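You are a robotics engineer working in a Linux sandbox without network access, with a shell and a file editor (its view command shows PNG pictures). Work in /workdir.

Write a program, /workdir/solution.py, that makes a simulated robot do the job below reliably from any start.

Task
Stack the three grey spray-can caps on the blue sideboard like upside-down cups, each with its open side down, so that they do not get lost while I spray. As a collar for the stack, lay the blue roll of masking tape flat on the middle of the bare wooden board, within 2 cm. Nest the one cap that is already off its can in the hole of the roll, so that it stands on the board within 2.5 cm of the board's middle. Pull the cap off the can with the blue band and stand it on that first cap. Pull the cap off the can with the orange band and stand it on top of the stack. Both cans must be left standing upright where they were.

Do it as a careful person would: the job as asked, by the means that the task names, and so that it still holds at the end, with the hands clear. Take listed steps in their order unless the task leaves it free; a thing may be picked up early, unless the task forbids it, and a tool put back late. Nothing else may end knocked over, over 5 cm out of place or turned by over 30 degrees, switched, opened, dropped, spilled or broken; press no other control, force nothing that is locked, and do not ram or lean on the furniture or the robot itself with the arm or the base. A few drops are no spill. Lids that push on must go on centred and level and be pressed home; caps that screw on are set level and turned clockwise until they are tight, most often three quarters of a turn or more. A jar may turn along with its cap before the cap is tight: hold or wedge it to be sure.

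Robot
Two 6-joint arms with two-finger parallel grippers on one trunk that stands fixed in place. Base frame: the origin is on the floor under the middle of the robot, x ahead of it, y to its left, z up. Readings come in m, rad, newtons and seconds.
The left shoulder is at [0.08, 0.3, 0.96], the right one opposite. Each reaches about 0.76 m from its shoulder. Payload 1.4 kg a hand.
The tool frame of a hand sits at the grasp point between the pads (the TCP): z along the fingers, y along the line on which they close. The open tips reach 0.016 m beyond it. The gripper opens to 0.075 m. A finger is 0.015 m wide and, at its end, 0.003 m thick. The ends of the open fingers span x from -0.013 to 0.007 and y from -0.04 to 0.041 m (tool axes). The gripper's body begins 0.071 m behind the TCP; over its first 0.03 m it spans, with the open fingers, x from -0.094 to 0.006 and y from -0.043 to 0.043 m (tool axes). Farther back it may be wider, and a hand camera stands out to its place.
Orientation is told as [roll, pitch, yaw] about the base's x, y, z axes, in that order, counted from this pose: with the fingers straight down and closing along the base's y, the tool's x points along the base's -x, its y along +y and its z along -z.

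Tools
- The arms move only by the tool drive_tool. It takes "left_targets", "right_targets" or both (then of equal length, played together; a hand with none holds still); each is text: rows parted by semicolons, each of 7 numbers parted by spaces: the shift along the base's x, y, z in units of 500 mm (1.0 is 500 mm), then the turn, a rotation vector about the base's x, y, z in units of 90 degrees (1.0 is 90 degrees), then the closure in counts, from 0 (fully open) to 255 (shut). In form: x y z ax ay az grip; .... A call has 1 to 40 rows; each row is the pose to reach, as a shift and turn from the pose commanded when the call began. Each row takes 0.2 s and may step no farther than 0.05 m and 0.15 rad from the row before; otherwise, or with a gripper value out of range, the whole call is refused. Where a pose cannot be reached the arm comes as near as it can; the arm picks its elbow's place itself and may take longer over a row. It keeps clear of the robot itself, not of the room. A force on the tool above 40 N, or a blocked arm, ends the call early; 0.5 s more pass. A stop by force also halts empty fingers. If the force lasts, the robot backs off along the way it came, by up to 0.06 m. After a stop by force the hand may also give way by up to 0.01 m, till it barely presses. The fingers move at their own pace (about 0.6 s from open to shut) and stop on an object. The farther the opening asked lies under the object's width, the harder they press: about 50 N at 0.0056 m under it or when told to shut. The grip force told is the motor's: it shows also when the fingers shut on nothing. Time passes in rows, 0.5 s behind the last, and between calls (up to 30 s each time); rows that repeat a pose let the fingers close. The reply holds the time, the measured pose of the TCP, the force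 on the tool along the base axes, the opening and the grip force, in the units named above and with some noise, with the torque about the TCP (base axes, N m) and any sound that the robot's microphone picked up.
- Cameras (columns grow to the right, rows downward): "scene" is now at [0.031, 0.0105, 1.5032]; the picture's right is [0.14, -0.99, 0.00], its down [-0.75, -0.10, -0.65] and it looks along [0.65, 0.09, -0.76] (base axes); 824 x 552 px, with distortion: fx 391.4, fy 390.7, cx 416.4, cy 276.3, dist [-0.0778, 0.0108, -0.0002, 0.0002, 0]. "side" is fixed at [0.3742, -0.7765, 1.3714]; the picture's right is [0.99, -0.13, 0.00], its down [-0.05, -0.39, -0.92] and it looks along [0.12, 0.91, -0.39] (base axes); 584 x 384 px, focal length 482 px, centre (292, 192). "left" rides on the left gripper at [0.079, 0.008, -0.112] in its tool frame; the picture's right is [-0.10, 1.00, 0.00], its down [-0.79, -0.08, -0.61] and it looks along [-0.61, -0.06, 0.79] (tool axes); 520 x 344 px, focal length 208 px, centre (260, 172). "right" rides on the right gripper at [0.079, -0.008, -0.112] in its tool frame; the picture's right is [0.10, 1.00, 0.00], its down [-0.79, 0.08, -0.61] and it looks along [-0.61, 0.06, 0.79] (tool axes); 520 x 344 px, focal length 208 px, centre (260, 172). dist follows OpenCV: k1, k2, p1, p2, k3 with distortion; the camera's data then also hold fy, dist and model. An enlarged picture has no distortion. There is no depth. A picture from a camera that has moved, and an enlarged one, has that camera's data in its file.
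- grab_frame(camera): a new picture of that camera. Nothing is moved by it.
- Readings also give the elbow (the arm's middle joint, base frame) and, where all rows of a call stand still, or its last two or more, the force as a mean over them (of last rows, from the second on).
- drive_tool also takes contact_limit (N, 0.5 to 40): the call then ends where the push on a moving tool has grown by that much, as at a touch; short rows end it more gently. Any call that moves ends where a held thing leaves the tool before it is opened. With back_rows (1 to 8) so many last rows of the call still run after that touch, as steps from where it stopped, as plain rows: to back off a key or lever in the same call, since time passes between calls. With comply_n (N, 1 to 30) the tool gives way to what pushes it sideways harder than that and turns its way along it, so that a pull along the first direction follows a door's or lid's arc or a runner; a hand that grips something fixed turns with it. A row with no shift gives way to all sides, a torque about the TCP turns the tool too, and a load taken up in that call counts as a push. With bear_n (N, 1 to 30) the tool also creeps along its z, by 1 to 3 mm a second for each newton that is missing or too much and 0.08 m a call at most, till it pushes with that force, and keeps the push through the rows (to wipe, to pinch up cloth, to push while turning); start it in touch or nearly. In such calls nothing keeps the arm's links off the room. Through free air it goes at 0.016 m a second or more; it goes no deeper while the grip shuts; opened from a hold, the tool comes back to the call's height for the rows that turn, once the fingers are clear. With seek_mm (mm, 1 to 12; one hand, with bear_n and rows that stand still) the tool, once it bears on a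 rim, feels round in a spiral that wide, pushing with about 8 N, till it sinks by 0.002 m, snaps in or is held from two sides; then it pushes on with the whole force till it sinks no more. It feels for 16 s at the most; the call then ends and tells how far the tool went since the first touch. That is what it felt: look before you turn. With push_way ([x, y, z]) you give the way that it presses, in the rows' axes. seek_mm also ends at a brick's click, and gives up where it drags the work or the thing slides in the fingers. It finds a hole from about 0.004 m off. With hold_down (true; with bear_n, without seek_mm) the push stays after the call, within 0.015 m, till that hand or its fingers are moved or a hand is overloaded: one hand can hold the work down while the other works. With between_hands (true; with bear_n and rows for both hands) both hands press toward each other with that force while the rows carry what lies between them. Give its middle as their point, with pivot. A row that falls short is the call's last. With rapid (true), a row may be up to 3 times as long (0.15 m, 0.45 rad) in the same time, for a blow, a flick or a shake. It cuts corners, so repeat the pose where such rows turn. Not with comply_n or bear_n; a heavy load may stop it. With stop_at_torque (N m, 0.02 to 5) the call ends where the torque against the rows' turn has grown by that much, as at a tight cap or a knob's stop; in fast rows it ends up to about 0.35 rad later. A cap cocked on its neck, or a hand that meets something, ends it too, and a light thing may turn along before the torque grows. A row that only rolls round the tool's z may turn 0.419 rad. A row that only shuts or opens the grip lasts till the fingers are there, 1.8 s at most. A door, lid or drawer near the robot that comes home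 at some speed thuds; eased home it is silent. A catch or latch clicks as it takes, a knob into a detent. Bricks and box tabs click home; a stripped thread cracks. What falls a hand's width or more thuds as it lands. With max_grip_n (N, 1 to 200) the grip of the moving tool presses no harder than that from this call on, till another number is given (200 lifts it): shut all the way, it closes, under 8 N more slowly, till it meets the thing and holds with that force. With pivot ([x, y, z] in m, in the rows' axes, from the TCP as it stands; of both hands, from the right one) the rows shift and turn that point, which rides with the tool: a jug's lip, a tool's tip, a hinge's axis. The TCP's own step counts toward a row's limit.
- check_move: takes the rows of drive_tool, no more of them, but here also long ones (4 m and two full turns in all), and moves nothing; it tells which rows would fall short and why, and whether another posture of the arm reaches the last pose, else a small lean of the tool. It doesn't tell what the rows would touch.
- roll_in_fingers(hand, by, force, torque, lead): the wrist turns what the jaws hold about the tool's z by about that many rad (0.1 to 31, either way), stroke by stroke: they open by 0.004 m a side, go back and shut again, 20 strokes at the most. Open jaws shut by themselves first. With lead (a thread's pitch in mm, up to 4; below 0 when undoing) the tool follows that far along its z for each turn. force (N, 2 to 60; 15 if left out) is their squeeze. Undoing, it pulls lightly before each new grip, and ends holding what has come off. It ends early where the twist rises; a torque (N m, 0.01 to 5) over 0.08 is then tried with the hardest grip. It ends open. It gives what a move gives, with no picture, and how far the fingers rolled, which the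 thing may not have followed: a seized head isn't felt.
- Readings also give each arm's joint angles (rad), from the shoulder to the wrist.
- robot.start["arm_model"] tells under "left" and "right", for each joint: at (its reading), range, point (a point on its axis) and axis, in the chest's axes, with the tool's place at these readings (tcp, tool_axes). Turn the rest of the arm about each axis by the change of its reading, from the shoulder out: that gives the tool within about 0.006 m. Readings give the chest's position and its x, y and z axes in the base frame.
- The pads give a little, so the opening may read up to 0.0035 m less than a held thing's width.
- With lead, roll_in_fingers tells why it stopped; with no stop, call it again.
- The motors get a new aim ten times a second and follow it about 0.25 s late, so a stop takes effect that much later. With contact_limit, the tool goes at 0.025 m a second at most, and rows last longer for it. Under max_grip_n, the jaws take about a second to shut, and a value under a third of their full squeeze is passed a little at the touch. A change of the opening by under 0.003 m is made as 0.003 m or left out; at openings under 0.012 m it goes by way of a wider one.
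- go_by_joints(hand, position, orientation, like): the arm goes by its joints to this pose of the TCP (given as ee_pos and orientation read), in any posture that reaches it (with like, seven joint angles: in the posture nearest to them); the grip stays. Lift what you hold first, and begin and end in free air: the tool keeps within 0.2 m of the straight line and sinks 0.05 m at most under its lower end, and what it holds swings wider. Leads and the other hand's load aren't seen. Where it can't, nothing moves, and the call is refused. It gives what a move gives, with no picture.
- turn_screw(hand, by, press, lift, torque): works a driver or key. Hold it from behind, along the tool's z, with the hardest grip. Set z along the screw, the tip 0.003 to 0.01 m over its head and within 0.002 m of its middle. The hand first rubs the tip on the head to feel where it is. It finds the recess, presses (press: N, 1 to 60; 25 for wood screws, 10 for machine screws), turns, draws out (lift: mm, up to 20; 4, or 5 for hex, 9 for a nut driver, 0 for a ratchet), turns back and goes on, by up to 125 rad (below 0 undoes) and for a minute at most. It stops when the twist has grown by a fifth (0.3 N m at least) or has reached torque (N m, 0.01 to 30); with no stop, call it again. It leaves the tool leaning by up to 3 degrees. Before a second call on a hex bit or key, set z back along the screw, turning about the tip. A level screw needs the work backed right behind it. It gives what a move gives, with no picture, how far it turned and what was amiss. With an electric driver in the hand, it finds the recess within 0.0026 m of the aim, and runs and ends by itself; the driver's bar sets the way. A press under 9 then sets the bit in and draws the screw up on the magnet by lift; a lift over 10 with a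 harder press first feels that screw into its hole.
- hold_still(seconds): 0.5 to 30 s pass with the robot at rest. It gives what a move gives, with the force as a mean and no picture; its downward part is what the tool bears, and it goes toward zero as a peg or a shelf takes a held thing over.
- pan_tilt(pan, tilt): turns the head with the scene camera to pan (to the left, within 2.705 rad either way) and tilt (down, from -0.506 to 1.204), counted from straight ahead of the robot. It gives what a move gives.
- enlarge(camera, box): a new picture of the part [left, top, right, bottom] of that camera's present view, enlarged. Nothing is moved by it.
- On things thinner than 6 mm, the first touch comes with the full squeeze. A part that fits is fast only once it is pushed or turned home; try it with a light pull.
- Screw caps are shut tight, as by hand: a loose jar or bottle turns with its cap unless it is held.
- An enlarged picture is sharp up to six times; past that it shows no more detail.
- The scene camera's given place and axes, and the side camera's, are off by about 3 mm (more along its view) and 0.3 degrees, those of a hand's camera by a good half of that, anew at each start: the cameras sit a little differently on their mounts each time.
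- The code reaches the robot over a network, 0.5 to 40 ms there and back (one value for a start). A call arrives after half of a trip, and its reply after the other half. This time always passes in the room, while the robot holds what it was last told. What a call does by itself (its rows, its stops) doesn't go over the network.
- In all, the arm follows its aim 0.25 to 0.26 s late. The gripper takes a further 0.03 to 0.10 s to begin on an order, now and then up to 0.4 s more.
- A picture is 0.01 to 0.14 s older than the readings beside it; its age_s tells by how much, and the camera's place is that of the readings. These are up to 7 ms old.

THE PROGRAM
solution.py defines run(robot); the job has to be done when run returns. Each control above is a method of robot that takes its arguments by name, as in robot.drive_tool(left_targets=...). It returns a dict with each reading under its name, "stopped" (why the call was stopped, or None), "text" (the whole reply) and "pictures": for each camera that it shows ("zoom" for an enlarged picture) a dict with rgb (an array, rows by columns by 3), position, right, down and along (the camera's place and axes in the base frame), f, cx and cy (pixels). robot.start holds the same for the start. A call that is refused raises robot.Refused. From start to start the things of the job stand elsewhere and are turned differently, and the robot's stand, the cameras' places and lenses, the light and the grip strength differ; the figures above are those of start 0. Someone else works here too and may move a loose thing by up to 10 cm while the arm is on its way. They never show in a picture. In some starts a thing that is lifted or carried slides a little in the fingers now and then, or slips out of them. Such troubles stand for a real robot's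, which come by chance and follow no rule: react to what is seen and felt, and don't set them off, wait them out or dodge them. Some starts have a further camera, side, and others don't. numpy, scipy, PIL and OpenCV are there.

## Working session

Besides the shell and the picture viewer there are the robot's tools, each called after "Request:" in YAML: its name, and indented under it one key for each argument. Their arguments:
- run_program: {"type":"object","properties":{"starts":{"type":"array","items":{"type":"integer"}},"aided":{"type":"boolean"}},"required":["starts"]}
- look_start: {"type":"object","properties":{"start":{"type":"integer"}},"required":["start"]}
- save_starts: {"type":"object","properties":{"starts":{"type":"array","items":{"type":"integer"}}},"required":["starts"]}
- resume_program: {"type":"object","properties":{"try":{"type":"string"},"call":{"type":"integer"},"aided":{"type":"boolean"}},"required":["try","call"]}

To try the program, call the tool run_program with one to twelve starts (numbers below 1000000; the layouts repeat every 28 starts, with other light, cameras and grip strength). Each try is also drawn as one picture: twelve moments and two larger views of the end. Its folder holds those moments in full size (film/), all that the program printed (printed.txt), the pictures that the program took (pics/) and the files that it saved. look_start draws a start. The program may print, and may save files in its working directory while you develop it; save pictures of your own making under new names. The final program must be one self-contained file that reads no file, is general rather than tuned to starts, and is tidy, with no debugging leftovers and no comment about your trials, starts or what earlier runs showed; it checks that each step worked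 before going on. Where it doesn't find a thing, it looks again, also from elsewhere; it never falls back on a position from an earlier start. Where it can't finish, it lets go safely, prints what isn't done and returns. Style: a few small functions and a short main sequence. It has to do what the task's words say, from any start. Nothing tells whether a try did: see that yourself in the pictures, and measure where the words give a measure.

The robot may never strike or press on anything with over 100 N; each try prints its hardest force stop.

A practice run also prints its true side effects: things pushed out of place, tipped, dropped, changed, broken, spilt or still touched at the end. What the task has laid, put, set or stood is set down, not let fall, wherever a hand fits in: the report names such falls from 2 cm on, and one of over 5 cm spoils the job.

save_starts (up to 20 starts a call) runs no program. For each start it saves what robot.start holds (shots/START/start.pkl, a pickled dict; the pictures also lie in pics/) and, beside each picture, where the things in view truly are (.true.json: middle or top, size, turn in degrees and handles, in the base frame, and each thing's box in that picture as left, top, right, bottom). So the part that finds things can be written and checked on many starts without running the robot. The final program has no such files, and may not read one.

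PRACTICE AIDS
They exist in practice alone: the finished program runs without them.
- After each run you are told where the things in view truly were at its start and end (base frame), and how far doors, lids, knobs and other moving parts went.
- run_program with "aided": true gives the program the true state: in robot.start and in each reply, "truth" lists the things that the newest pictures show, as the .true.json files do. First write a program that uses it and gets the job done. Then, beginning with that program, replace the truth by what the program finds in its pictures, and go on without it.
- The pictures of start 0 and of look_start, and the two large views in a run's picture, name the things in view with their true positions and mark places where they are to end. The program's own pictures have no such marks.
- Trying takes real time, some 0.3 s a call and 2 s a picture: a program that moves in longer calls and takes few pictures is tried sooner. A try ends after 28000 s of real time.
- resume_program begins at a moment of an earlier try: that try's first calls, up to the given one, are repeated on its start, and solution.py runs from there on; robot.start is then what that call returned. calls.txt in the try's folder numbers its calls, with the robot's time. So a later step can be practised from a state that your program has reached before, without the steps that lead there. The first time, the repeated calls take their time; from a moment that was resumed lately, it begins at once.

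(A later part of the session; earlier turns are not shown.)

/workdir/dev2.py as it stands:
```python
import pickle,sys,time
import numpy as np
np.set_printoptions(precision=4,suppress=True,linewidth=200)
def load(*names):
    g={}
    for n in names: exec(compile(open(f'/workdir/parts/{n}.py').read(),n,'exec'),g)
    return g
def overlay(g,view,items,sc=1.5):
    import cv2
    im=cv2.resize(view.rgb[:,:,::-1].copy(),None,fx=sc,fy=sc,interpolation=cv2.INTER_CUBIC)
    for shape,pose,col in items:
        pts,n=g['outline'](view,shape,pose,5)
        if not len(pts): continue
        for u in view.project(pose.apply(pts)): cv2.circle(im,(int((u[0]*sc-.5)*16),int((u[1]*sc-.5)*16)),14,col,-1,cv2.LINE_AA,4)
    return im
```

```bash
cd /workdir && cat parts/c_survey.py parts/e_plan.py
```

```text
# ---------------------------------------------------------------- finding the things

# Colours as log(red / green) and log(blue / green) beyond those of the sideboard's top, and their spread.
COLOURS = {"top": (0, 0, 0.07), "grey": (0.18, -0.05, 0.06), "wood": (0.34, -0.36, 0.1),
           "blue": (-0.17, 0.45, 0.2), "orange": (0.75, -0.9, 0.3)}
ALONG_TOP = [[1, 0, 0], [0, 1, 0]]
NEARBY = lattice(ALONG_TOP, [0.026, 0.02], [0.001, 0.001])
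SLIDING = [0.01, 0.01, 0.001, 1e-6, 1e-6, 1e-6]
TURNING = [0.01, 0.01, 0.001, 1e-6, 1e-6, 0.15]
TILTING = [0.01, 0.01, 0.001, 0.15, 0.15, 1e-6]
FREE = [0.02, 0.02, 0.02, 0.06, 0.06, 0.06]
STEADY = [0.02, 0.02, 0.02, 0.005, 0.005, 1e-6]
UNTURNED = [0.02, 0.02, 0.02, 1e-6, 1e-6, 1e-6]


def colour_maps(view):
    log = np.log(cv2.GaussianBlur(view.rgb.astype(np.float32), (0, 0), 0.7) + 4)
    tone = np.dstack([log[..., 0] - log[..., 1], log[..., 2] - log[..., 1], log[..., 1]])
    middle = lattice(ALONG_TOP, [0.12, 0.3], [0.01, 0.01]) + [0.55, 0, TABLE]
    tone -= np.median(view.read(tone, view.project(middle)), 0)
    maps = {name: np.exp(-0.5 * (norm(tone[..., :2] - np.float32([a, b])) / spread) ** 2)
            for name, (a, b, spread) in COLOURS.items()}
    maps["grey"] *= tone[..., 2] > -0.55
    maps["vivid"] = np.float32(abs(tone[..., 0] - COLOURS["grey"][0]) > 0.45)
    return maps


def front(radius, heights):
    """Points on the side of a round thing that faces the robot."""
    return np.vstack([ring(radius, z, 12)[4:9] for z in heights])


def rectangle(half, height):
    share = np.linspace(-1, 1, 5)
    return np.array([[*(half * corner), height] for s in share for corner in ((s, 1), (s, -1), (1, s), (-1, s))])


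def probes_for(name):
    """Where a thing shows a colour, and where it does not: (points, colour, shown)."""
    if name == "board":
        return [(rectangle(BOARD_HALF - 0.008, BOARD_H), "wood", True),
                (rectangle(BOARD_HALF + 0.025, BOARD_H), "wood", False)]
    if name == "tape":
        return [(ring(0.049, TAPE_H, 16), "blue", True), (ring(0.025, TAPE_H, 8), "blue", False),
                (ring(0.08, TAPE_H, 12), "blue", False)]
    if name == "cap":
        return [(np.vstack([ring(0.024, CAP_H, 8), front(CAP_R, [0.012, 0.03])]), "grey", True),
                (ring(0.065, CAP_H / 2, 12), "grey", False)]
    return [(front(CAP_R, [CAN_RIM - 0.006]), name, True), (front(CAP_R, [CAN_RIM + 0.012]), name, False),
            (front(0.028, [0.01, 0.05, 0.09]), "top", False), (front(0.05, [0]), "top", True)]


def is_propped(thing):
    return thing.R[2, 2] < np.cos(0.1)


def perch(can, R):
    """A loose cap on a can, which leans on the dome as on a ball."""
    return Pose(can.p + DOME * UP, R) * Pose(0.0165 * UP)


def is_upturned(view, cap):
    """A cap that stands the wrong way up shows its inside, which is unevenly lit and darker than its wall."""
    top = cap.apply(lathe([(radius, CAP_H) for radius in (0.008, 0.016, 0.023)]))
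    if view.shows(top).mean() < 0.5:
        return False
    dark, middle, bright = view.lightness(top[view.shows(top)], [10, 50, 90])
    return middle < 0.9 * view.lightness(cap.apply(front(CAP_R, [0.03, 0.04]))) and bright - dark > 0.15 * middle


class World:
    """What the head camera has shown of the things on the sideboard."""

    def __init__(self, robot):
        self.robot, self.mount = robot, Pose()
        self.board = self.tape = self.front = None
        self.cans, self.capped, self.loose, self.stack, self.clutter, self.lost = {}, {}, {}, [], [], []
        self.homes, self.lay_bys, self.searched, self.has_bearings, self.attempt = {}, {}, set(), False, 0

    def glance(self):
        """A new picture of the whole top; the head turns elsewhere after each setback."""
        pan, tilt = [(0, 0.9), (0.25, 0.8), (-0.25, 1.0)][self.attempt % 3]
        self.robot.pan_tilt(pan=pan, tilt=tilt)
        self.view = View(self.robot.grab_frame(camera="scene"), self.mount)
        self.maps = colour_maps(self.view)
        self.unexplained = (self.maps["top"] < 0.1).astype(np.uint8)

    def close_up(self, shape, pose):
        pixels = self.view.project(pose.apply(shape.hull))
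        width = max(1.5 * np.ptp(pixels[:, 0]), 2.2 * np.ptp(pixels[:, 1]), 190)
        half = np.minimum([width / 2, width / 3], self.view.size / 2)
        middle = np.clip((pixels.min(0) + pixels.max(0)) / 2, half, self.view.size - half)
        box = [int(v) for v in np.r_[middle - half, middle + half]]
        return View(self.robot.enlarge(camera="scene", box=box), self.mount)

    def calibrate(self):
        """Finds from the roll's size in the picture how far the head's camera is off in height."""
        self.glance()
        for guess in self.candidates("tape", 1):
            seen, match = fit(self.close_up(TAPE, guess), TAPE, guess, UNTURNED, NEARBY)
            if match > 0.9:
                self.mount += (guess.p - seen.p)[2] * UP

    def share(self, colour, points):
        """How much of a set of points shows a colour."""
        return self.view.read(self.maps[colour], self.view.project(points)).mean(-1)

    def ground(self, places):
        """The given places, set on the sideboard or on the board."""
        places = flat(places) + TABLE * UP
        if self.board is not None:
            on_board = (abs((places - self.board.p) @ self.board.R)[..., :2] < BOARD_HALF).all(-1)
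            places = places + on_board[..., None] * BOARD_H * UP
        return places

    def candidates(self, name, count=4):
        """The poses at which the picture's colours suit a thing best."""
        step, yaws = (0.01, np.arange(0, np.pi, 0.13)) if name == "board" else (0.005, [0])
        places = lattice(ALONG_TOP, [0.26, 0.55], [step, step]) + [0.55, 0, TABLE]
        places = places if name == "board" else self.ground(places)
        score = np.ones((len(places), len(yaws)))
        for i, yaw in enumerate(yaws):
            for points, colour, shown in probes_for(name):
                share = self.share(colour, places[:, None] + points @ turn(yaw * UP).T)
                score[:, i] *= share if shown else 1 - share
        for _ in range(count):
            i, j = np.unravel_index(score.argmax(), score.shape)
            if score[i, j] < 0.12:
                return
            score[norm(places - places[i]) < 0.04] = 0
            yield Pose(places[i], turn(yaws[j] * UP))

    def can_shape(self, name):
        return CAN if self.capped[name] else BARE_CAN

    def bodies(self):
        known = [(TAPE, self.tape)] if self.tape else []
        known += [(self.can_shape(name), can) for name, can in self.cans.items()]
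        return known + [(CAP, cap) for cap in self.stack] + [(shape, cap) for cap, shape in self.loose.items()]

    def remove(self, thing):
        """Notes that a hand has taken up the roll or a cap."""
        self.loose.pop(thing, None)
        self.stack = [cap for cap in self.stack if cap is not thing]
        self.tape = None if thing is self.tape else self.tape

    def screen(self, view, shape, pose):
        """Leaves out of a view what other things hide of a thing."""
        for other, place in self.bodies():
            apart = shape is BOARD or norm(flat(place.p - pose.p)) > 0.025
            if apart or (shape.collar is None and (shape is TAPE) != (other is TAPE)):
                view.screen_by(other, place)

    def measure(self, shape, guess, doubt=SLIDING, view=None):
        """Fits a thing in an enlarged picture; its lowest point stays at the height guessed."""
        view = view or self.close_up(shape, guess)
        view.screens = []
        self.screen(view, shape, guess)
        pose, match = fit(view, shape, guess, doubt, NEARBY)
        ray = pose.p + shape.middle - view.camera.p
        return pose + ray * (shape.bottom(guess) - shape.bottom(pose)) / ray[2], match

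    def erase(self, shape, pose):
        """Takes the colours of a thing that is accounted for out of the search."""
        rest = 1 - self.view.silhouette(pose.apply(shape.hull))
        for colour in ("grey", "blue", "orange"):
            self.maps[colour] *= rest
        self.unexplained &= rest

    def find_board(self):
        for guess in [self.board] * bool(self.board) + list(self.candidates("board")):
            view, fits = self.close_up(BOARD, guess), []
            for yaw in (0, 0.07, -0.07, 0.14, -0.14):
                fits.append(self.measure(BOARD, guess * Pose(R=turn(yaw * UP)), TURNING, view))
                if fits[-1][1] > 0.8:
                    break
            board, match = best_fit(fits)
            if match > 0.6:
                self.board = board
                return
        self.lost.append("the board")

    def find_tape(self):
        """The roll lies flat or, if it has fallen on an edge, propped on that."""
        for guess in list(self.candidates("tape")) + [self.tape] * bool(self.tape):
            view = self.close_up(TAPE, guess)
            fits = [self.measure(TAPE, guess, view=view)]
            if fits[0][1] < 0.8 and not self.stack:
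                for lean in ring(0.22, 0, 6):
                    propped = Pose(flat(guess.p) + (TABLE + TAPE_R * norm(lean)) * UP, turn(lean))
                    tape, match = self.measure(TAPE, propped, TILTING, view)
                    fits.append((tape, match - 0.12 if is_propped(tape) else 0))
            tape, match = best_fit(fits)
            if match > 0.55:
                self.tape = tape
                return self.find_stack()
        self.lost.append("the roll")

    def find_can(self, name):
        self.cans.pop(name, None)
        for guess in self.candidates(name):
            view = self.close_up(CAN, guess)
            can, match = self.measure(CAN_BODY, guess, view=view)
            if match > 0.5:
                cap, match = self.measure(CAP, can + CAN_RIM * UP, view=view)
                self.capped[name] = match > 0.6
                self.cans[name] = cap + -CAN_RIM * UP if self.capped[name] else can
                return self.erase(self.can_shape(name), can)
        self.lost.append(f"the can with the {name} band")

    def find_stack(self):
        """The caps that stand in the roll, from the lowest up; only the top cap shows its whole outline."""
        self.stack, best = [], 0
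        view = self.close_up(CAN, self.tape)
        tops = [self.measure(CAP_TOP, self.tape + level * CAP_H * UP, view=view) for level in range(3)]
        for level, (top, match) in enumerate(tops):
            grey = self.share("grey", top.apply(ring(0.015, CAP_H, 12)))
            centred = norm(flat(top.p - self.tape.p)) < 0.012 + 0.008 * level
            if centred and grey > 0.15 and match > max(0.42 if level else 0.72, best - 0.1):
                self.stack, best = [top + below * CAP_H * UP for below in range(-level, 1)], match
        self.erase(TAPE, self.tape)
        for cap in self.stack:
            self.erase(CAP, cap)
        self.loose = {self.stack.pop(): UPTURNED} if self.stack and is_upturned(view, self.stack[-1]) else {}

    def lacks_cap(self):
        return len(self.stack) + len(self.loose) + sum(self.capped.values()) < 3

    def measure_cap(self, guess):
        """A loose cap's pose, match and shape: it stands either way up or, after a fall, lies on its side."""
        view = self.close_up(CAP, guess)
        cap, match = self.measure(CAP, guess, view=view)
        fits = [(cap, match, UPTURNED if is_upturned(view, cap) else CAP)]
        for yaw in np.arange(0, 2 * np.pi, np.pi / 12) if match < 0.85 else []:
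            cap, match = self.measure(LYING, guess * Pose(R=turn(yaw * UP)), TURNING, view)
            fits.append((cap, match - 0.15 if match > 0.8 else 0, LYING))
        return best_fit(fits)

    def find_perched(self, can):
        """A cap that has left the fingers over its can may hang on the dome."""
        view, leans = self.close_up(CAN, can), np.vstack([ring(0.2, 0, 5), ring(0.5, 0, 10)])
        cap, _ = best_fit(self.measure(CAP, perch(can, R), TILTING, view) for R in turn(leans))
        cap, match = self.measure(CAP, perch(can, cap.R), TILTING, view)
        if match > 0.7:
            self.loose[cap] = PERCHED
            self.erase(CAP, cap)

    def find_loose(self):
        """The caps that are neither stacked nor on a can."""
        for guess in self.candidates("cap") if self.lacks_cap() else []:
            cap, match, shape = self.measure_cap(guess)
            if match > 0.55 and self.share("vivid", cap.apply(ring(0.015, CAP_H, 12))) < 0.3:
                self.loose[cap] = shape
                self.erase(shape, cap)
                return self.find_loose()

    def find_clutter(self):
        """Posts for whatever else is there: coloured things as high as the picture allows, plain patches flat."""
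        self.erase(BOARD, self.board)
        self.front = min(thing.p[0] for thing in [self.tape, *self.loose, *self.cans.values()])
        places = lattice(ALONG_TOP, [0.24, 0.54], [0.03, 0.03]) + [0.54, 0, TABLE]
        places = places[(places[:, 0] > self.front - 0.03) & (places[:, 0] < self.board.p[0])]
        column = np.arange(0.005, 0.17, 0.015)[:, None] * UP
        solid = cv2.morphologyEx(self.unexplained, cv2.MORPH_OPEN, np.ones((5, 5), np.uint8))
        pixels = self.view.project(places[:, None] + column)
        filled = np.cumprod(self.view.read(solid, pixels), 1)
        vivid = (filled * self.view.read(self.maps["vivid"], pixels)).max(1) > 0.5
        heights = np.where(vivid, 0.015 * filled.sum(1), 0.02 * filled[:, 0])
        self.clutter = [(*place[:2], 0.02, TABLE + height) for place, height in zip(places, heights) if height > 0]

    def survey(self):
        """Finds all things anew, and notes which are lost."""
        self.glance()
        self.lost = []
        self.find_board()
        self.find_tape()
        self.find_can("orange")
        self.find_can("blue")
        for name in self.homes:
            if name in self.cans and not self.capped[name] and self.lacks_cap():
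                self.find_perched(self.cans[name])
        self.find_loose()
        if not self.lost and self.front is None:
            self.find_clutter()

    def is_bare(self, places):
        """Whether the picture shows nothing but the sideboard's top round these places."""
        around = places[:, None] + lathe([(0.03, 0), (0.065, 0)])
        return self.view.read(self.maps["top"], self.view.project(around)).min(1) > 0.1

    def posts(self, without=()):
        """All things as upright cylinders (x, y, radius, top), but for those that stand at the given poses."""
        posts = [shape.post(pose.p)[0] for shape, pose in self.bodies()
                 if not any(norm(pose.p - other.p) < 1e-6 for other in without)]
        tiles = self.board.apply(lattice(ALONG_TOP, [0.06, 0.03], [0.06, 0.03]))
        return np.array(posts + [(*tile[:2], 0.042, TABLE + BOARD_H) for tile in tiles] + self.clutter)


# ---------------------------------------------------------------- planning

def level_pose(numbers):
    """Tool poses from rows of x, y, z, yaw and tilt."""
    return Pose(numbers[..., :3], tool_axes(numbers[..., 3], numbers[..., 4]))


def level_numbers(pose):
    ahead = np.cross(pose.R[:, 1], UP)
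    return np.r_[pose.p, np.arctan2(ahead[1], ahead[0]), np.arctan2(pose.R[:, 2] @ ahead, -pose.R[2, 2])]


def heading(arm, place):
    return np.arctan2(*(place - shoulder_axis(arm.side))[1::-1])


def backed(pose, back, up):
    """The tool pose, drawn back level along its fingers and lifted."""
    return pose + (up * UP - back * np.cross(pose.R[..., 1], UP))


def crowding(gap):
    """The cost of passing something this closely."""
    return 30 * np.maximum(0.03 - gap, 0) + 200 * np.maximum(0.012 - gap, 0) + 1000 * np.maximum(-gap, 0)


def straining(slack):
    return 20 * np.maximum(0.05 - slack, 0) + 150 * np.maximum(0.028 - slack, 0) + 2000 * np.maximum(0.012 - slack, 0)


def pose_cost(arm, tool, posts, other=None, own=None):
    """How bad tool poses are for reach and room; own are posts that only the fingers may touch."""
    centres, radii, slack = arm.balls(tool)
    body, body_radii = centres[..., :-2 * len(FINGER), :], radii[:-2 * len(FINGER)]
    gaps = [gap_to_posts(centres, radii, posts), 3 * (body[..., 2] - body_radii - TABLE).min(-1)]
    if other is not None:
        gaps.append(gap_to_balls(centres, radii, *other))
    if own is not None:
        gaps.append(gap_to_posts(body, body_radii, own) + 0.012)
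    return sum(map(crowding, gaps)) + straining(slack)


class Site:
    """A place at which a hand takes or leaves a thing, with the cost of each tilt and its best yaw."""

    def __init__(self, arm, grip, foot, posts, own=None, other=None, facing=None, leeway=60, stages=None, R=np.eye(3)):
        self.grip, self.foot, self.place = grip, foot, Pose(foot, R)
        turns = np.radians(np.arange(-leeway, leeway + 1, 5))
        yaws = turns + (heading(arm, foot) if facing is None else facing)
        tool = self.place * grip.pose(yaws, grip.tilts[:, None])
        cost = np.maximum.reduce([pose_cost(arm, backed(tool, *stage), posts, other, own)
                                  for stage in [(0, 0), *(stages or grip.stages)]])
        cost += 0.4 * abs(turns - (0, 0, 0.45, -0.45)[arm.world.attempt % 4]) + 3 * abs(tool.R[..., 2, 1])
        self.costs, self.yaws = cost.min(1), yaws[cost.argmin(1)]

    def pose(self, choice):
        return self.place * self.grip.pose(self.yaws[choice], self.grip.tilts[choice])


def cheapest(plans):
    return min(plans, key=lambda plan: plan[0])


def agree_on(*sites):
    """The cost and the tool poses of the one tilt that suits all sites best."""
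    grip = sites[0].grip
    costs = sum(site.costs for site in sites) + 0.5 * abs(grip.tilts - grip.best_tilt)
    return costs.min(), [site.pose(costs.argmin()) for site in sites]


class Grip:
    """How a thing is held: the TCP's height over its foot and its offset from its axis, and the way in."""

    def __init__(self, height, tilts, best_tilt, stages, aside=0.0, back=0.0, force=200, width=OPEN, shut=0.0,
                 holds=(0.05, 0.07)):
        self.height, self.aside, self.back, self.stages = height, aside, back, stages
        self.tilts, self.best_tilt = np.radians(np.arange(tilts[0], tilts[1] + 1, 2)), np.radians(best_tilt)
        self.force, self.width, self.shut, self.holds = force, width, shut, holds

    def pose(self, yaw, tilt):
        R = tool_axes(yaw, tilt)
        return backed(Pose(self.aside * R[..., 1], R), self.back, self.height)


def passage_cost(arm, numbers):
    """How bad it is to pass through poses, for the arm and for what it holds."""
    tool, posts = level_pose(numbers), arm.world.posts()
    cost = pose_cost(arm, tool, posts, arm.other.balls(arm.other.pose)[:2]) + crowding(tool.p[..., 2] - TABLE - 0.02)
    if arm.held:
        ends = [ring(arm.held.radius - 0.01, height, 8) for height in (0.01, arm.held.height - 0.01)]
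        load = (tool * arm.held_at).apply(np.vstack(ends))
        cost += crowding(gap_to_posts(load, 0.012, posts)) + crowding(load[..., 2].min(-1) - TABLE - 0.005)
    return cost


def improve_stops(arm, stops, random):
    """Shifts the stops between the ends of a way at random, as long as that makes it better."""
    spread = np.array([0.08, 0.08, 0.08, 0.25, 0 if arm.held else 0.15])
    for scale in (1, 1, 0.6, 0.4, 0.25, 0.15):
        ways = np.repeat(stops[None], 60, 0)
        ways[1:, 1:-1] += scale * spread * random.normal(size=(59, 2, 5)) * (random.random((59, 2, 5)) < 0.6)
        legs = np.diff(ways, axis=1)
        cost = passage_cost(arm, ways[:, :-1, None] + np.c_[0.125:1:8j] * legs[:, :, None])
        stops = ways[(norm(legs * [1, 1, 1, 0.15, 0.15]) * (1 + 10 * cost.mean(2))).sum(1).argmin()]
    return stops


def route(arm, goal, random=np.random.default_rng(0)):
    """Tool poses that lead to the goal round all things and the other arm."""
    start, end = level_numbers(arm.pose), level_numbers(goal)
    for height, share in [(0, 0.25), (0.15, 0.1), (0.06, 0.25), (0.25, 0), (0, 0.33)]:
        stops = start + np.c_[[0, share, 1 - share, 1]] * (end - start)
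        stops[1:3, 2] = np.maximum(stops[1:3, 2], min(start[2], end[2]) + height)
        stops = improve_stops(arm, stops, random)
        numbers = np.vstack([np.linspace(a, b, int(norm((b - a) * [1, 1, 1, 0.25, 0.25]) / 0.024) + 1, endpoint=False)
                             for a, b in zip(stops, stops[1:])] + [end])
        cost = passage_cost(arm, numbers)
        if cost.max() < max(cost[0], min(cost[-1], 10)) + 1.2:
            return list(level_pose(numbers[1:-1])) + [goal]
    raise Trouble(f"there is no clear way for the {arm.name} arm")


def travel(arm, goal, step=0.03):
    """Takes the hand elsewhere, where its camera's last sight no longer holds."""
    arm.correction = Pose()
    arm.follow(route(arm, goal), step)
```

```bash
cd /workdir && ls runs | tail -40 && cat lg.sh && cat stub_main.py && ls runs/074_start9 | head -20
```

```text
068_start8
069_start700
069_start702
069_start705
069_start708
069_start710
069_start713
069_start716
069_start719
069_start720
069_start721
069_start722
069_start723
070_start716
071_start716
072_start813
072_start815
072_start816
072_start818
072_start819
072_start821
072_start823
072_start824
072_start826
072_start827
072_start829
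072_start830
073_start813
074_start1
074_start12
074_start14
074_start17
074_start20
074_start22
074_start24
074_start26
074_start27
074_start3
074_start6
074_start9
#!/bin/bash
# lg.sh run from to [grep -v pattern]
awk -v a=$2 -v b=$3 '{n=substr($1,2)+0} n>=a && n<=b' runs/$1/log.txt | grep -v TRUTH | grep -vE "${4:-zzzz}" | cut -c1-${5:-170}
import sys; sys.path.insert(0,'/workdir')
import harness
def run(robot):
    g,robot=harness.build(robot)
    g['run'](robot)
calls.txt
film
film.png
fits
log.txt
pics
printed.txt
solution.py
```

```bash
cd /workdir && cat runs/074_start9/printed.txt | head -30; grep -n "carry_can\|follow" runs/074_start9/log.txt | head -40; cat harness.py
```

```text
#236 Thrown on the dome 18.0 0.36
#240 Setback: the right hand has lost what it held.
#354 Thrown on the dome 156.0 0.46
#358 Setback: the right hand has lost what it held.
#621 Thrown on the dome 167.0 0.89
#625 Setback: the left hand has lost what it held.
#761 STOP stopped in row 14 (right hand): the held thing left the tool; the commanded pose is now the measured one
#761 Setback: stopped in row 14 (right hand): the held thing left the tool; the commanded pose is now the measured 
#772 Setback: the can with the orange band was not found.
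#780 Setback: the can with the orange band was not found.
#787 Setback: the can with the orange band was not found.
#795 Setback: the can with the orange band was not found.
#803 Setback: the can with the orange band was not found.
#810 Setback: the can with the orange band was not found.
#818 Setback: the can with the orange band was not found.
#826 Setback: the can with the orange band was not found.
#826 The job is not done: the can with the orange band was not found, and the stack has 3 of its three caps.
216:#162 207s > carry_can left blue
340:#275 340s > carry_can left blue
542:#442 532s > carry_can left blue
692:#571 668s > carry_can right orange
980:#756 888s > carry_can right orange
"""dev only: builds the module from parts and logs what it does"""
import glob,pickle,time,numpy as np,cv2,os
from dev2 import overlay
np.set_printoptions(precision=4,suppress=True,linewidth=200)
def build(robot,verbose=True):
    g={}
    for f in sorted(glob.glob('/workdir/parts/*.py')): exec(compile(open(f).read(),f,'exec'),g)
    os.makedirs('fits',exist_ok=True)
    class R:
        Refused=robot.Refused;start=robot.start;n=0;truth=None;seen=None;known=[];t=0;last=None
        def __getattr__(s,name):
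            def call(**k):
                r=getattr(robot,name)(**k);R.n+=1;R.t=r.get('time',R.t);R.last=r
                if r.get('truth'):
                    R.truth=r['truth'];T=things(R)
                    if T!=R.seen:
                        new=[t for t in T if t not in R.known];R.known+=new;R.seen=T
                        if new:say('    T',*new)
                if r.get('stopped'):say('STOP',r['stopped'])
                for l in r['text'].split('\n'):
                    if 'out of reach' in l or 'short' in l: say('SHORT',l[:150])
                    if 'sound' in l or 'heard' in l: say('SOUND',l)
                return r
            return call
    log=open('log.txt','w')
    def say(*a):
        print('#%d %.0fs'%(R.n,R.t),*a,flush=True,file=log)
        if a[0] in('STOP','TROUBLE') or a[0][:3] in('Set','The') or a[0][0] in 'TN' and a[0]!='TRUTH' or a[0]=='SOUND' and 'pop' not in a[1]:print('#%d'%R.n,*[str(x)[:110] for x in a])
    names={id(v):k for k,v in g.items() if isinstance(v,g['Shape'])}
    names.update({id(s):'TIP%d'%(i+1) for i,s in enumerate(g['CAPS'][1:])})
    fit0=g['fit'];cnt=[0]
    def fit(view,shape,guess,doubt,*a):
        pose,q=fit0(view,shape,guess,doubt,*a);cnt[0]+=1
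        tilt=np.degrees(np.arccos(min(1,pose.R[:,2]@guess.R[:,2])))
        say('  fit',names.get(id(shape),'held' if shape.collar is None else 'pile'),'scene' if view.camera.p[2]>1.3 else 'hand',pose.p.round(4),'d',((pose.p-guess.p)*1e3).round(1),'tilt %.1f q %.2f'%(tilt,q))
        cv2.imwrite('fits/%03d_%03d.jpg'%(R.n,cnt[0]),overlay(g,view,[(shape,guess,(0,0,255)),(shape,pose,(0,255,0))],1.0 if view.size[0]>600 else 1.5))
        return pose,q
    g['fit']=fit
    def wrap(name):
        f=g[name]
        def w(*a,**k):
            say('>',name,*[getattr(x,'name',x) for x in a if isinstance(x,(str,g['Arm']))]);return f(*a,**k)
        g[name]=w
    for n in('look_behind_cans','stand_aside','make_room','shut_on','take_bearings','lay_tape','stack_cap','stack_loose_cap','park','let_go','uncap','pull','set_down','stand_up','recover','carry_can','plan_pull','pull_apart','put_aside','move_can','clear_away','stand_can','hover','tip_over','lift_off'):
        if n in g: wrap(n)
    A=g['Arm'];s0=A.settle;g0=A.grip
    def settle(self,pose,*a,**k):
        n=R.n;s0(self,pose,*a,**k)
        say('  settle',self.name[0],pose.p.round(3),'yt',np.degrees(g['level_numbers'](pose)[3:]).round(0),'calls',R.n-n,'miss',((self.pose.p-pose.p)*1e3).round(1),'lead',((self.command.p-self.reading.p)*1e3).round(0),'slack %d'%(self.balls(pose)[2]*1e3))
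    def grip(self,*a,**k):
        g0(self,*a,**k);say('  grip',self.name[0],a,'->',self.opening,R.last[self.name+'_grasp_force'])
    t0=A.touch_down
    def touch_down(self,pose,*a,**k):
        n=R.n;t0(self,pose,*a,**k)
        say('  down',self.name[0],'calls',R.n-n,'miss',((self.pose.p-pose.p)*1e3).round(1),'lead',((self.command.p-self.reading.p)*1e3).round(0),'F',R.last[self.name+'_ft_force'])
    A.touch_down=touch_down
    si0=A.sight
    def sight(self,*a,**k):
        r=si0(self,*a,**k)
        if len(a)>2: say('  corr',self.name[0],(self.correction.p*1e3).round(),np.degrees(g['rotvec'](self.correction.R)).round(1))
        return r
    A.sight=sight
    l0=A.learn
    def learn(self,*a):
        l0(self,*a);say('  offsets',self.name[0],np.degrees(self.offsets).round(1))
    A.learn=learn
    r0=g['route']
    def route(arm,goal,*a):
        t=time.process_time();P=r0(arm,goal,*a);c=g['passage_cost'](arm,np.array([g['level_numbers'](p) for p in [arm.pose]+P]))
        say('  route',arm.name[0],goal.p.round(3),np.degrees(g['level_numbers'](goal)[3:]).round(),'n',len(P),'cost %.1f %.1f %.1f'%(c[0],c.max(),c[-1]),'cpu %.1f'%(time.process_time()-t));return P
    g['route']=route;g['print']=say
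    d0=g['drive'];g['LOG']=[1]
    def drive(moves,**k):
        try: d0(moves,**k)
        finally:
          if g['LOG'][0] or len(moves)>1:
            for a in moves: say('    d',a.name[0],a.pose.p.round(4),'yt',np.degrees(g['level_numbers'](a.pose)[3:]).round(1),'lead',((a.command.p-a.reading.p)*1e3).round(0),np.degrees(g['rotvec'](a.command.R@a.reading.R.T)).round(1),'F',R.last.get(a.name+'_ft_force'),a.opening)
    g['drive']=drive
    i0=g['is_seated']
    def is_seated(arm,foot):
        c=arm.pose*arm.held_at;ok=i0(arm,foot);say('SEATED' if ok else 'Not seated',((c.p-foot)*1e3).round(1),np.degrees(np.arccos(c.R[2,2])).round(1));return ok
    g['is_seated']=is_seated
    A.settle=settle;A.grip=grip;g['say']=say;g['RR']=R
    W=g['World'];v0=W.survey
    def survey(self):
        v0(self)
        if self.lost or self.lacks_cap(): return say('LOST',self.lost,self.lacks_cap())
        say('SURVEY board',self.board.p[:2],'tape',self.tape.p,'stack',[c.p for c in self.stack],'loose',[(c.p,(g['CAPS']+[g.get('PERCHED')]).index(s),round(float(np.degrees(np.arctan2(c.R[1,0],c.R[0,0]))))) for c,s in self.loose.items()],{k:(c.p[:2],bool(self.capped[k])) for k,c in self.cans.items()})
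        v=self.view;im=v.rgb[:,:,::-1].copy();im[self.unexplained>0]//=2
        for x,y,r,top in self.clutter:
            a,b=v.project(np.array([[x,y,.8],[x,y,top]])).astype(int);cv2.line(im,tuple(a),tuple(b),(0,255,255),1);cv2.circle(im,tuple(a),2,(0,0,255),-1)
        cv2.imwrite('fits/%03d_survey.jpg'%R.n,im)
        if R.truth: say('TRUTH',things(R))
    W.survey=survey
    return g,R()
def things(R):
    t=R.truth;t=t['things'] if isinstance(t,dict) else t
    return [(x['name'][:6],x['centre'],x['tilt'])+((x['yaw'],) if x['tilt']>30 else ()) for x in t if x['name'] in('masking tape','bare sample board','lid','spray can')]
```

```bash
cd /workdir && ./lg.sh 074_start9 745 772 'zzzz' 190; sed -n 757,762p runs/074_start9/calls.txt | cut -c1-400
```

```text
#747 882s   settle r [ 0.432 -0.023  0.915] yt [58. 82.] calls 3 miss [0.9 0.5 0.2] lead [  5.  -2. -10.] slack 45
#748 882s   fit BARE_TOP hand [0.4559 0.0067 0.8004] d [ 2.5 -3.9  0.4] tilt 0.0 q 0.93
#751 884s   settle r [ 0.432 -0.023  0.915] yt [58. 82.] calls 3 miss [-1.1  0.5 -0.6] lead [ 1.  0. -5.] slack 46
#752 884s   fit BARE_TOP hand [0.4519 0.0121 0.8005] d [-1.4  1.5  0.5] tilt 0.0 q 0.92
#752 884s   settle r [ 0.432 -0.023  0.915] yt [58. 82.] calls 0 miss [ 0.3 -1.  -1.1] lead [ 1.  0. -5.] slack 46
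#753 884s   fit BARE_TOP hand [0.4535 0.0102 0.7996] d [ 0.2 -0.4 -0.4] tilt 0.0 q 0.94
#755 887s   settle r [0.453 0.011 0.91 ] yt [58. 82.] calls 2 miss [-0.8 -0.5  0.2] lead [  2.   3. -12.] slack 49
#756 888s     T ('spray ', [0.444, 0.01, 0.889], 0)
#756 888s   grip r (0.058, 200) -> 0.065 50.4
#756 888s > carry_can right orange
#757 888s     T ('spray ', [0.44, 0.007, 0.891], 3)
#758 889s     T ('spray ', [0.438, 0.007, 0.891], 4)
#759 890s     T ('spray ', [0.44, 0.009, 0.901], 3)
#760 891s     T ('spray ', [0.442, 0.011, 0.908], 1)
#760 891s   route r [ 0.446 -0.227  0.936] [-24.  82.] n 20 cost 0.2 0.2 0.0 cpu 0.9
#761 896s     T ('spray ', [0.51, -0.151, 0.833], 90, -152.0)
#761 896s STOP stopped in row 14 (right hand): the held thing left the tool; the commanded pose is now the measured one
#761 896s Setback: stopped in row 14 (right hand): the held thing left the tool; the commanded pose is now the measured one.
#761 896s > let_go right
#762 896s   grip r (0.075,) -> 0.075 0.1
#763 899s > park left
#763 899s > park right
#763 899s   route r [ 0.3  -0.42  1.08] [-27.  60.] n 21 cost 0.1 0.1 0.0 cpu 0.9
#767 906s   fit BOARD scene [ 0.6259 -0.0553  0.7989] d [-0.5 -0.2 -1.1] tilt 0.0 q 0.99
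#768 906s   fit TAPE scene [ 0.6297 -0.0539  0.8163] d [ 4.7  1.1 -1.7] tilt 0.0 q 1.00
#769 906s   fit CAP_TOP scene [ 0.6182 -0.0535  0.8179] d [-10.    0.2  -0.1] tilt 0.0 q 0.38
#769 906s   fit CAP_TOP scene [ 0.6266 -0.0544  0.8688] d [-1.6 -0.7 -0.4] tilt 0.0 q 0.47
#769 906s   fit CAP_TOP scene [ 0.6306 -0.0526  0.9194] d [ 2.4  1.1 -1. ] tilt 0.0 q 0.89
#770 906s   fit CAN_BODY scene [ 0.4879 -0.1215  0.7999] d [-2.1 13.5 -0.1] tilt 0.0 q 0.17
#771 906s   fit CAN_BODY scene [ 0.4925 -0.1692  0.8   ] d [ 7.5  5.8 -0. ] tilt 0.0 q 0.08
#772 906s   fit CAN_BODY scene [0.5337 0.2067 0.7999] d [ 3.7  1.7 -0.1] tilt 0.0 q 0.88
#772 906s   fit CAP scene [0.5295 0.2047 0.9473] d [-4.2 -2.1 -0.1] tilt 0.0 q 0.28
#772 906s LOST ['the can with the orange band'] False
#772 906s Setback: the can with the orange band was not found.
#772 906s > park left
#772 906s > park right
757 888.5 s drive_tool
758 889.4 s drive_tool
759 890.3 s drive_tool
760 891.1 s drive_tool
761 895.5 s drive_tool
762 896.5 s drive_tool
```

```bash
cd /workdir && grep -n "fit BARE_TOP" runs/074_start14/log.txt runs/074_start24/log.txt | cut -c1-150 | head -70; cat t56.py
```

```text
runs/074_start14/log.txt:515:#397 506s   fit BARE_TOP hand [0.4631 0.1879 0.7815] d [ -1.9 -17.1 -18.5] tilt 0.0 q 0.93
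runs/074_start14/log.txt:551:#409 530s   fit BARE_TOP hand [0.4639 0.1888 0.7815] d [ -0.1 -15.5 -18.5] tilt 0.0 q 0.92
runs/074_start14/log.txt:587:#421 552s   fit BARE_TOP hand [0.4544 0.1997 0.7996] d [-11.7  -5.6  -0.4] tilt 0.0 q 0.94
runs/074_start14/log.txt:590:#425 554s   fit BARE_TOP hand [0.4665 0.2072 0.7999] d [ 0.5  1.9 -0.1] tilt 0.0 q 0.92
runs/074_start14/log.txt:1053:#767 977s   fit BARE_TOP hand [ 0.4509 -0.0001  0.7981] d [-5.1 -0.6 -1.9] tilt 0.0 q 0.85
runs/074_start14/log.txt:1056:#770 979s   fit BARE_TOP hand [ 0.4571 -0.002   0.7986] d [ 1.2 -2.6 -1.4] tilt 0.0 q 0.83
runs/074_start14/log.txt:1058:#772 980s   fit BARE_TOP hand [0.4621 0.0007 0.8044] d [6.1 0.1 4.4] tilt 0.0 q 0.85
runs/074_start14/log.txt:1060:#774 981s   fit BARE_TOP hand [0.4535 0.0002 0.7987] d [-2.5 -0.3 -1.3] tilt 0.0 q 0.89
runs/074_start24/log.txt:425:#318 428s   fit BARE_TOP hand [ 0.5675 -0.02    0.789 ] d [ 18.9 -25.9 -11. ] tilt 0.0 q 0.90
runs/074_start24/log.txt:428:#323 432s   fit BARE_TOP hand [0.5529 0.0083 0.8101] d [ 4.4  2.4 10.1] tilt 0.0 q 0.65
runs/074_start24/log.txt:432:#330 437s   fit BARE_TOP hand [0.546  0.011  0.8036] d [-2.6  5.1  3.6] tilt 0.0 q 0.66
runs/074_start24/log.txt:434:#340 444s   fit BARE_TOP hand [0.5322 0.0103 0.7966] d [-16.3   4.4  -3.4] tilt 0.0 q 0.79
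runs/074_start24/log.txt:482:#362 480s   fit BARE_TOP hand [ 0.5616 -0.0239  0.7894] d [ 15.8 -23.4 -10.6] tilt 0.0 q 0.89
runs/074_start24/log.txt:485:#366 483s   fit BARE_TOP hand [0.5352 0.008  0.8044] d [-10.6   8.4   4.4] tilt 0.0 q 0.64
runs/074_start24/log.txt:488:#379 493s   fit BARE_TOP hand [ 0.5441 -0.0002  0.7963] d [-1.6  0.3 -3.7] tilt 0.0 q 0.85
runs/074_start24/log.txt:490:#382 494s   fit BARE_TOP hand [ 0.5449 -0.0013  0.8002] d [-0.9 -0.8  0.2] tilt 0.0 q 0.80
runs/074_start24/log.txt:543:#408 535s   fit BARE_TOP hand [ 0.5289 -0.002   0.8003] d [-4.4 -2.3  0.3] tilt 0.0 q 0.98
runs/074_start24/log.txt:546:#411 538s   fit BARE_TOP hand [0.5321 0.0028 0.7996] d [-1.1  2.5 -0.4] tilt 0.0 q 0.98
runs/074_start24/log.txt:548:#420 544s   fit BARE_TOP hand [ 0.5338 -0.0003  0.8007] d [ 0.5 -0.6  0.7] tilt 0.0 q 1.00
runs/074_start24/log.txt:982:#738 920s   fit BARE_TOP hand [0.4634 0.0112 0.7939] d [ 4.   4.9 -6.1] tilt 0.0 q 1.00
runs/074_start24/log.txt:985:#743 923s   fit BARE_TOP hand [0.4674 0.0101 0.7968] d [ 8.   3.8 -3.2] tilt 0.0 q 0.91
runs/074_start24/log.txt:987:#746 925s   fit BARE_TOP hand [0.4585 0.0044 0.7993] d [-0.9 -1.9 -0.7] tilt 0.0 q 0.88
runs/074_start24/log.txt:989:#748 926s   fit BARE_TOP hand [0.4591 0.0061 0.8001] d [-0.3 -0.2  0.1] tilt 0.0 q 0.91
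"""offline: head-camera fit of the cans against the logged truth, for several models"""
from t35 import *
import re,ast
hull=CAN.hull
M={'old':Shape(hull,shown=(-1,CAN_RIM-0.004)),
   'belt':Shape(hull,CAN.belts,shown=(-1,CAN_RIM+0.001)),
   'belt145':Shape(hull,[(0.0325,0.145)],shown=(-1,0.146)),
   'belt143':Shape(hull,[(0.0325,0.143)],shown=(-1,0.144))}
def job(d):
    z=sorted(glob.glob(d+'/pics/*.png'),key=lambda f:int(f.split('/')[-1].split('_')[0]));r=Fake();w=World(r)
    L=open(d+'/log.txt').read().split('\n');truths=[]
    for i,l in enumerate(L):
        if ' SURVEY ' in l: truths.append(ast.literal_eval(L[i+1].split('TRUTH ')[1]))
        elif ' LOST ' in l: truths.append(None)
    first=True;out=[];k=-1
    for i,f in enumerate(z):
        if 'scene' not in f or '/000_' in f: continue
        r.scene=pic(f);r.zooms=[]
        for h in z[i+1:]:
            if 'zoom' not in h:break
            r.zooms.append(pic(h))
        if first: w.calibrate();first=False;continue
        k+=1
        if k>=len(truths) or truths[k] is None or 0<k<3: continue
        w.glance();w.find_board()
        for name in('orange','blue'):
            for guess in w.candidates(name,1):
                t=min([x for x in truths[k] if x[0]=='spray '],key=lambda x:norm(np.array(x[1][:2])-guess.p[:2]))
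                if norm(np.array(t[1][:2])-guess.p[:2])>0.04: continue
                capped=any(x[0]=='lid' and norm(np.array(x[1][:2])-t[1][:2])<0.03 and x[1][2]>0.96 for x in truths[k])
                view=w.close_up(CAN,guess);row=[d[5:],k,name,capped]
                for m,s in M.items():
                    c,q=w.measure(s,guess,view=view);row.append((norm(c.p[:2]-t[1][:2])*1e3,q))
                out.append(row)
    return out
if __name__=='__main__':
    with Pool(2,maxtasksperchild=1) as p: R=sum(p.map(job,sorted(sum([glob.glob('runs/%s*'%r) for r in sys.argv[1:]],[])),1),[])
    pickle.dump(R,open('/tmp/t56.pkl','wb'))
    for capped in(False,True):
        for i,m in enumerate(M):
            a=np.array([r[4+i] for r in R if r[3]==capped])
            print(capped,m,len(a),'err pct',np.percentile(a[:,0],[50,75,90,97,100]).round(1),'q',np.percentile(a[:,1],[0,3,10,50]).round(2))
```

```bash
cd /workdir && python3 -c "
import cv2,glob,numpy as np
fs=[sorted(glob.glob('runs/074_start%s/fits/%03d_*'%a))[-1] for a in [(14,397),(14,421),(14,772),(24,318),(24,323),(24,330),(24,340),(24,362),(24,366)]]
ims=[cv2.resize(cv2.imread(f),(650,430)) for f in fs]
cv2.imwrite('/tmp/m.png',np.vstack([np.hstack(ims[i:i+3]) for i in (0,3,6)]))
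"; ./lg.sh 074_start24 312 345 'zzzz' 170; ./lg.sh 074_start14 388 400 'zzzz' 170
```

```text
#312 412s   fit CAP_TOP scene [ 0.6866 -0.0618  0.8178] d [-0.4 -3.6 -0.2] tilt 0.0 q 0.97
#312 412s   fit CAP_TOP scene [ 0.6961 -0.0511  0.8693] d [9.1 7.  0.1] tilt 0.0 q 0.06
#312 412s   fit CAP_TOP scene [ 0.6842 -0.0545  0.9204] d [-2.8  3.7  0. ] tilt 0.0 q 0.08
#313 412s   fit CAN_BODY scene [ 0.4653 -0.1877  0.7986] d [ 0.3 -2.7 -1.4] tilt 0.0 q 0.84
#313 412s   fit CAP scene [ 0.4616 -0.186   0.947 ] d [-2.7  1.3 -0.4] tilt 0.0 q 0.98
#314 412s   fit CAN_BODY scene [0.5482 0.0059 0.8005] d [3.2 0.9 0.5] tilt 0.0 q 0.88
#314 412s   fit CAP scene [0.5445 0.007  0.947 ] d [-4.1  1.  -0.4] tilt 0.0 q 0.31
#315 412s   fit CAP scene [0.5434 0.0071 0.9529] d [-5.2  4.5 -0.2] tilt 10.8 q 0.39
#315 412s   fit CAP scene [0.55   0.0098 0.9535] d [-1.7  4.9  0.3] tilt 5.2 q 0.33
#315 412s   fit CAP scene [0.5394 0.0036 0.953 ] d [-11.1  -5.   -0.2] tilt 2.5 q 0.28
#315 412s   fit CAP scene [0.5429 0.0044 0.9534] d [-3.8 -4.2  0.2] tilt 2.3 q 0.34
#315 412s   fit CAP scene [0.5432 0.007  0.9529] d [-2.3  2.1 -0.3] tilt 2.4 q 0.36
#315 412s   fit CAP scene [0.5519 0.0035 0.9507] d [ 3.3  5.5 -0.8] tilt 4.4 q 0.31
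#315 412s   fit CAP scene [0.5554 0.0014 0.9522] d [2.1 1.9 0.7] tilt 5.9 q 0.34
#315 412s   fit CAP scene [0.5566 0.0119 0.9517] d [0.5 8.4 0.2] tilt 1.5 q 0.32
#315 412s   fit CAP scene [0.5546 0.0141 0.9512] d [-1.5  5.7 -0.3] tilt 2.4 q 0.27
#315 412s   fit CAP scene [0.5551 0.0137 0.9515] d [ 1.9  1.4 -0. ] tilt 1.3 q 0.20
#315 412s   fit CAP scene [0.55   0.0108 0.9508] d [ 1.4 -3.  -0.7] tilt 7.6 q 0.21
#315 412s   fit CAP scene [0.5489 0.0036 0.9521] d [ 5.  -8.7  0.6] tilt 7.2 q 0.24
#315 412s   fit CAP scene [0.5238 0.007  0.9512] d [-17.2  -1.4  -0.3] tilt 4.0 q 0.34
#315 412s   fit CAP scene [0.5389 0.0054 0.9514] d [-2.2  1.9 -0.1] tilt 0.7 q 0.30
#315 412s   fit CAP scene [0.5488 0.0088 0.952 ] d [4.8 9.2 0.5] tilt 5.8 q 0.24
#315 412s   fit CAP scene [0.543  0.007  0.9529] d [-2.8  2.8 -0.3] tilt 2.1 q 0.38
#316 412s   fit CAP scene [0.5075 0.1581 0.7986] d [-2.5  3.1 -1.4] tilt 0.0 q 0.98
#316 412s SURVEY board [ 0.6975 -0.0571] tape [ 0.687  -0.0582  0.818 ] stack [array([ 0.6864, -0.0618,  0.818 ])] loose [(array([0.5066, 0.1578, 0.8   ]), 0, 0)] {'orang
#316 412s > move_can blue
#316 412s > shut_on left
#316 412s   route l [0.484 0.045 0.93 ] [-31.  82.] n 23 cost 0.0 0.0 0.0 cpu 1.9
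#318 428s   fit BARE_TOP hand [ 0.5675 -0.02    0.789 ] d [ 18.9 -25.9 -11. ] tilt 0.0 q 0.90
#318 428s   corr l [ -6.  13. -31.] [-0. -0.  0.]
#322 432s   settle l [0.514 0.027 0.915] yt [-31.  82.] calls 4 miss [1.1 0.  0.4] lead [-4. -9. -0.] slack 52
#323 432s   fit BARE_TOP hand [0.5529 0.0083 0.8101] d [ 4.4  2.4 10.1] tilt 0.0 q 0.65
#324 433s     T ('spray ', [0.546, 0.008, 0.89], 0)
#326 434s     T ('spray ', [0.547, 0.009, 0.889], 0)
#329 437s   settle l [0.514 0.027 0.915] yt [-31.  82.] calls 6 miss [0.6 0.8 0.9] lead [ 1. -1.  5.] slack 56
#330 437s   fit BARE_TOP hand [0.546  0.011  0.8036] d [-2.6  5.1  3.6] tilt 0.0 q 0.66
#339 444s   settle l [0.514 0.027 0.915] yt [-31.  82.] calls 9 miss [-0.7 -0.3 -0.3] lead [-1.  0. -1.] slack 56
#340 444s   fit BARE_TOP hand [0.5322 0.0103 0.7966] d [-16.3   4.4  -3.4] tilt 0.0 q 0.79
#342 446s   settle l [0.549 0.006 0.91 ] yt [-31.  82.] calls 2 miss [-0.7 -1.2 -0.1] lead [ 1. -2. -5.] slack 59
#343 447s     T ('spray ', [0.545, 0.005, 0.889], 0)
#343 447s   grip l (0.058, 200) -> 0.0629 39.6
#343 447s > carry_can left blue
#344 448s     T ('spray ', [0.541, 0.007, 0.89], 2)
#345 449s     T ('spray ', [0.538, 0.008, 0.891], 4)
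#389 491s   fit BOARD scene [0.6441 0.0469 0.8008] d [-1.4  0.1  0.8] tilt 0.0 q 0.99
#390 491s   fit TAPE scene [0.6458 0.0466 0.8169] d [ 0.8  1.6 -1.1] tilt 0.0 q 0.99
#391 491s   fit CAP_TOP scene [0.6431 0.0457 0.8179] d [-1.7 -0.9 -0.1] tilt 0.0 q 0.99
#391 491s   fit CAP_TOP scene [0.6353 0.0479 0.8692] d [-9.5  1.4 -0. ] tilt 0.0 q 0.13
#391 491s   fit CAP_TOP scene [0.6591 0.0548 0.9206] d [14.3  8.2  0.2] tilt 0.0 q 0.02
#392 491s   fit CAN_BODY scene [ 0.5088 -0.0734  0.8   ] d [13.8 -3.4 -0. ] tilt 0.0 q 0.81
#392 491s   fit CAP scene [ 0.4977 -0.0717  0.9467] d [-11.1   1.7  -0.7] tilt 0.0 q 0.97
#393 491s   fit CAN_BODY scene [0.4647 0.2048 0.8005] d [9.7 4.8 0.5] tilt 0.0 q 0.88
#393 491s   fit CAP scene [0.4544 0.2    0.9471] d [-10.6  -5.   -0.3] tilt 0.0 q 0.27
#394 491s   fit CAP scene [0.4522 0.2003 0.9528] d [-12.8  -1.4  -0.4] tilt 5.2 q 0.31
#394 491s   fit CAP scene [0.4515 0.2    0.9525] d [-16.7  -3.9  -0.7] tilt 12.8 q 0.31
#394 491s   fit CAP scene [0.4536 0.1991 0.9524] d [-13.4  -8.5  -0.8] tilt 18.3 q 0.33
#394 491s   fit CAP scene [0.4535 0.1983 0.9528] d [-9.6 -9.3 -0.3] tilt 7.5 q 0.33
#394 491s   fit CAP scene [0.4536 0.1994 0.9528] d [-8.3 -4.6 -0.4] tilt 2.2 q 0.35
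#394 491s   fit CAP scene [0.4406 0.1941 0.9509] d [-24.4  -3.   -0.5] tilt 6.6 q 0.34
#394 491s   fit CAP scene [0.4546 0.204  0.9499] d [-15.1   5.4  -1.6] tilt 15.6 q 0.19
#394 491s   fit CAP scene [0.4695 0.2069 0.9514] d [-3.1  4.3 -0. ] tilt 2.7 q 0.12
#394 491s   fit CAP scene [0.4665 0.1961 0.9515] d [ -6.  -11.4   0. ] tilt 1.3 q 0.13
#394 491s   fit CAP scene [0.4585 0.2135 0.951 ] d [-11.2   2.1  -0.5] tilt 2.1 q 0.12
#394 491s   fit CAP scene [0.4569 0.1998 0.9495] d [ -8.1 -13.1  -2. ] tilt 20.3 q 0.21
#394 491s   fit CAP scene [0.4381 0.19   0.9518] d [-22.3 -21.4   0.3] tilt 5.4 q 0.24
#394 491s   fit CAP scene [0.4588 0.1982 0.9519] d [ 1.3 -9.2  0.4] tilt 1.4 q 0.24
#394 491s   fit CAP scene [0.4327 0.1884 0.9514] d [-24.8 -14.2  -0.1] tilt 2.0 q 0.38
#394 491s   fit CAP scene [0.4416 0.1935 0.9515] d [-18.8  -5.   -0. ] tilt 2.0 q 0.35
#394 491s   fit CAP scene [0.4584 0.2029 0.951 ] d [ 1.4  0.3 -0.2] tilt 2.9 q 0.28
#395 491s   fit CAP scene [ 0.4534 -0.1983  0.7988] d [-1.6 -3.3 -1.2] tilt 0.0 q 0.99
#395 491s SURVEY board [0.6447 0.0469] tape [0.6448 0.0466 0.818 ] stack [array([0.643 , 0.0457, 0.818 ])] loose [(array([ 0.4526, -0.198 ,  0.8   ]), 0, 0)] {'orange': (
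#395 491s > move_can blue
#395 491s > shut_on left
#395 491s   route l [0.415 0.261 0.93 ] [-48.  82.] n 20 cost 0.0 0.2 0.2 cpu 1.9
#397 506s   fit BARE_TOP hand [0.4631 0.1879 0.7815] d [ -1.9 -17.1 -18.5] tilt 0.0 q 0.93
#397 506s Setback: the left hand does not see the thing where it was.
#397 506s > park left
#397 506s   route l [0.3  0.42 1.08] [27. 60.] n 21 cost 0.2 0.2 0.0 cpu 1.7
#398 513s > park right
```

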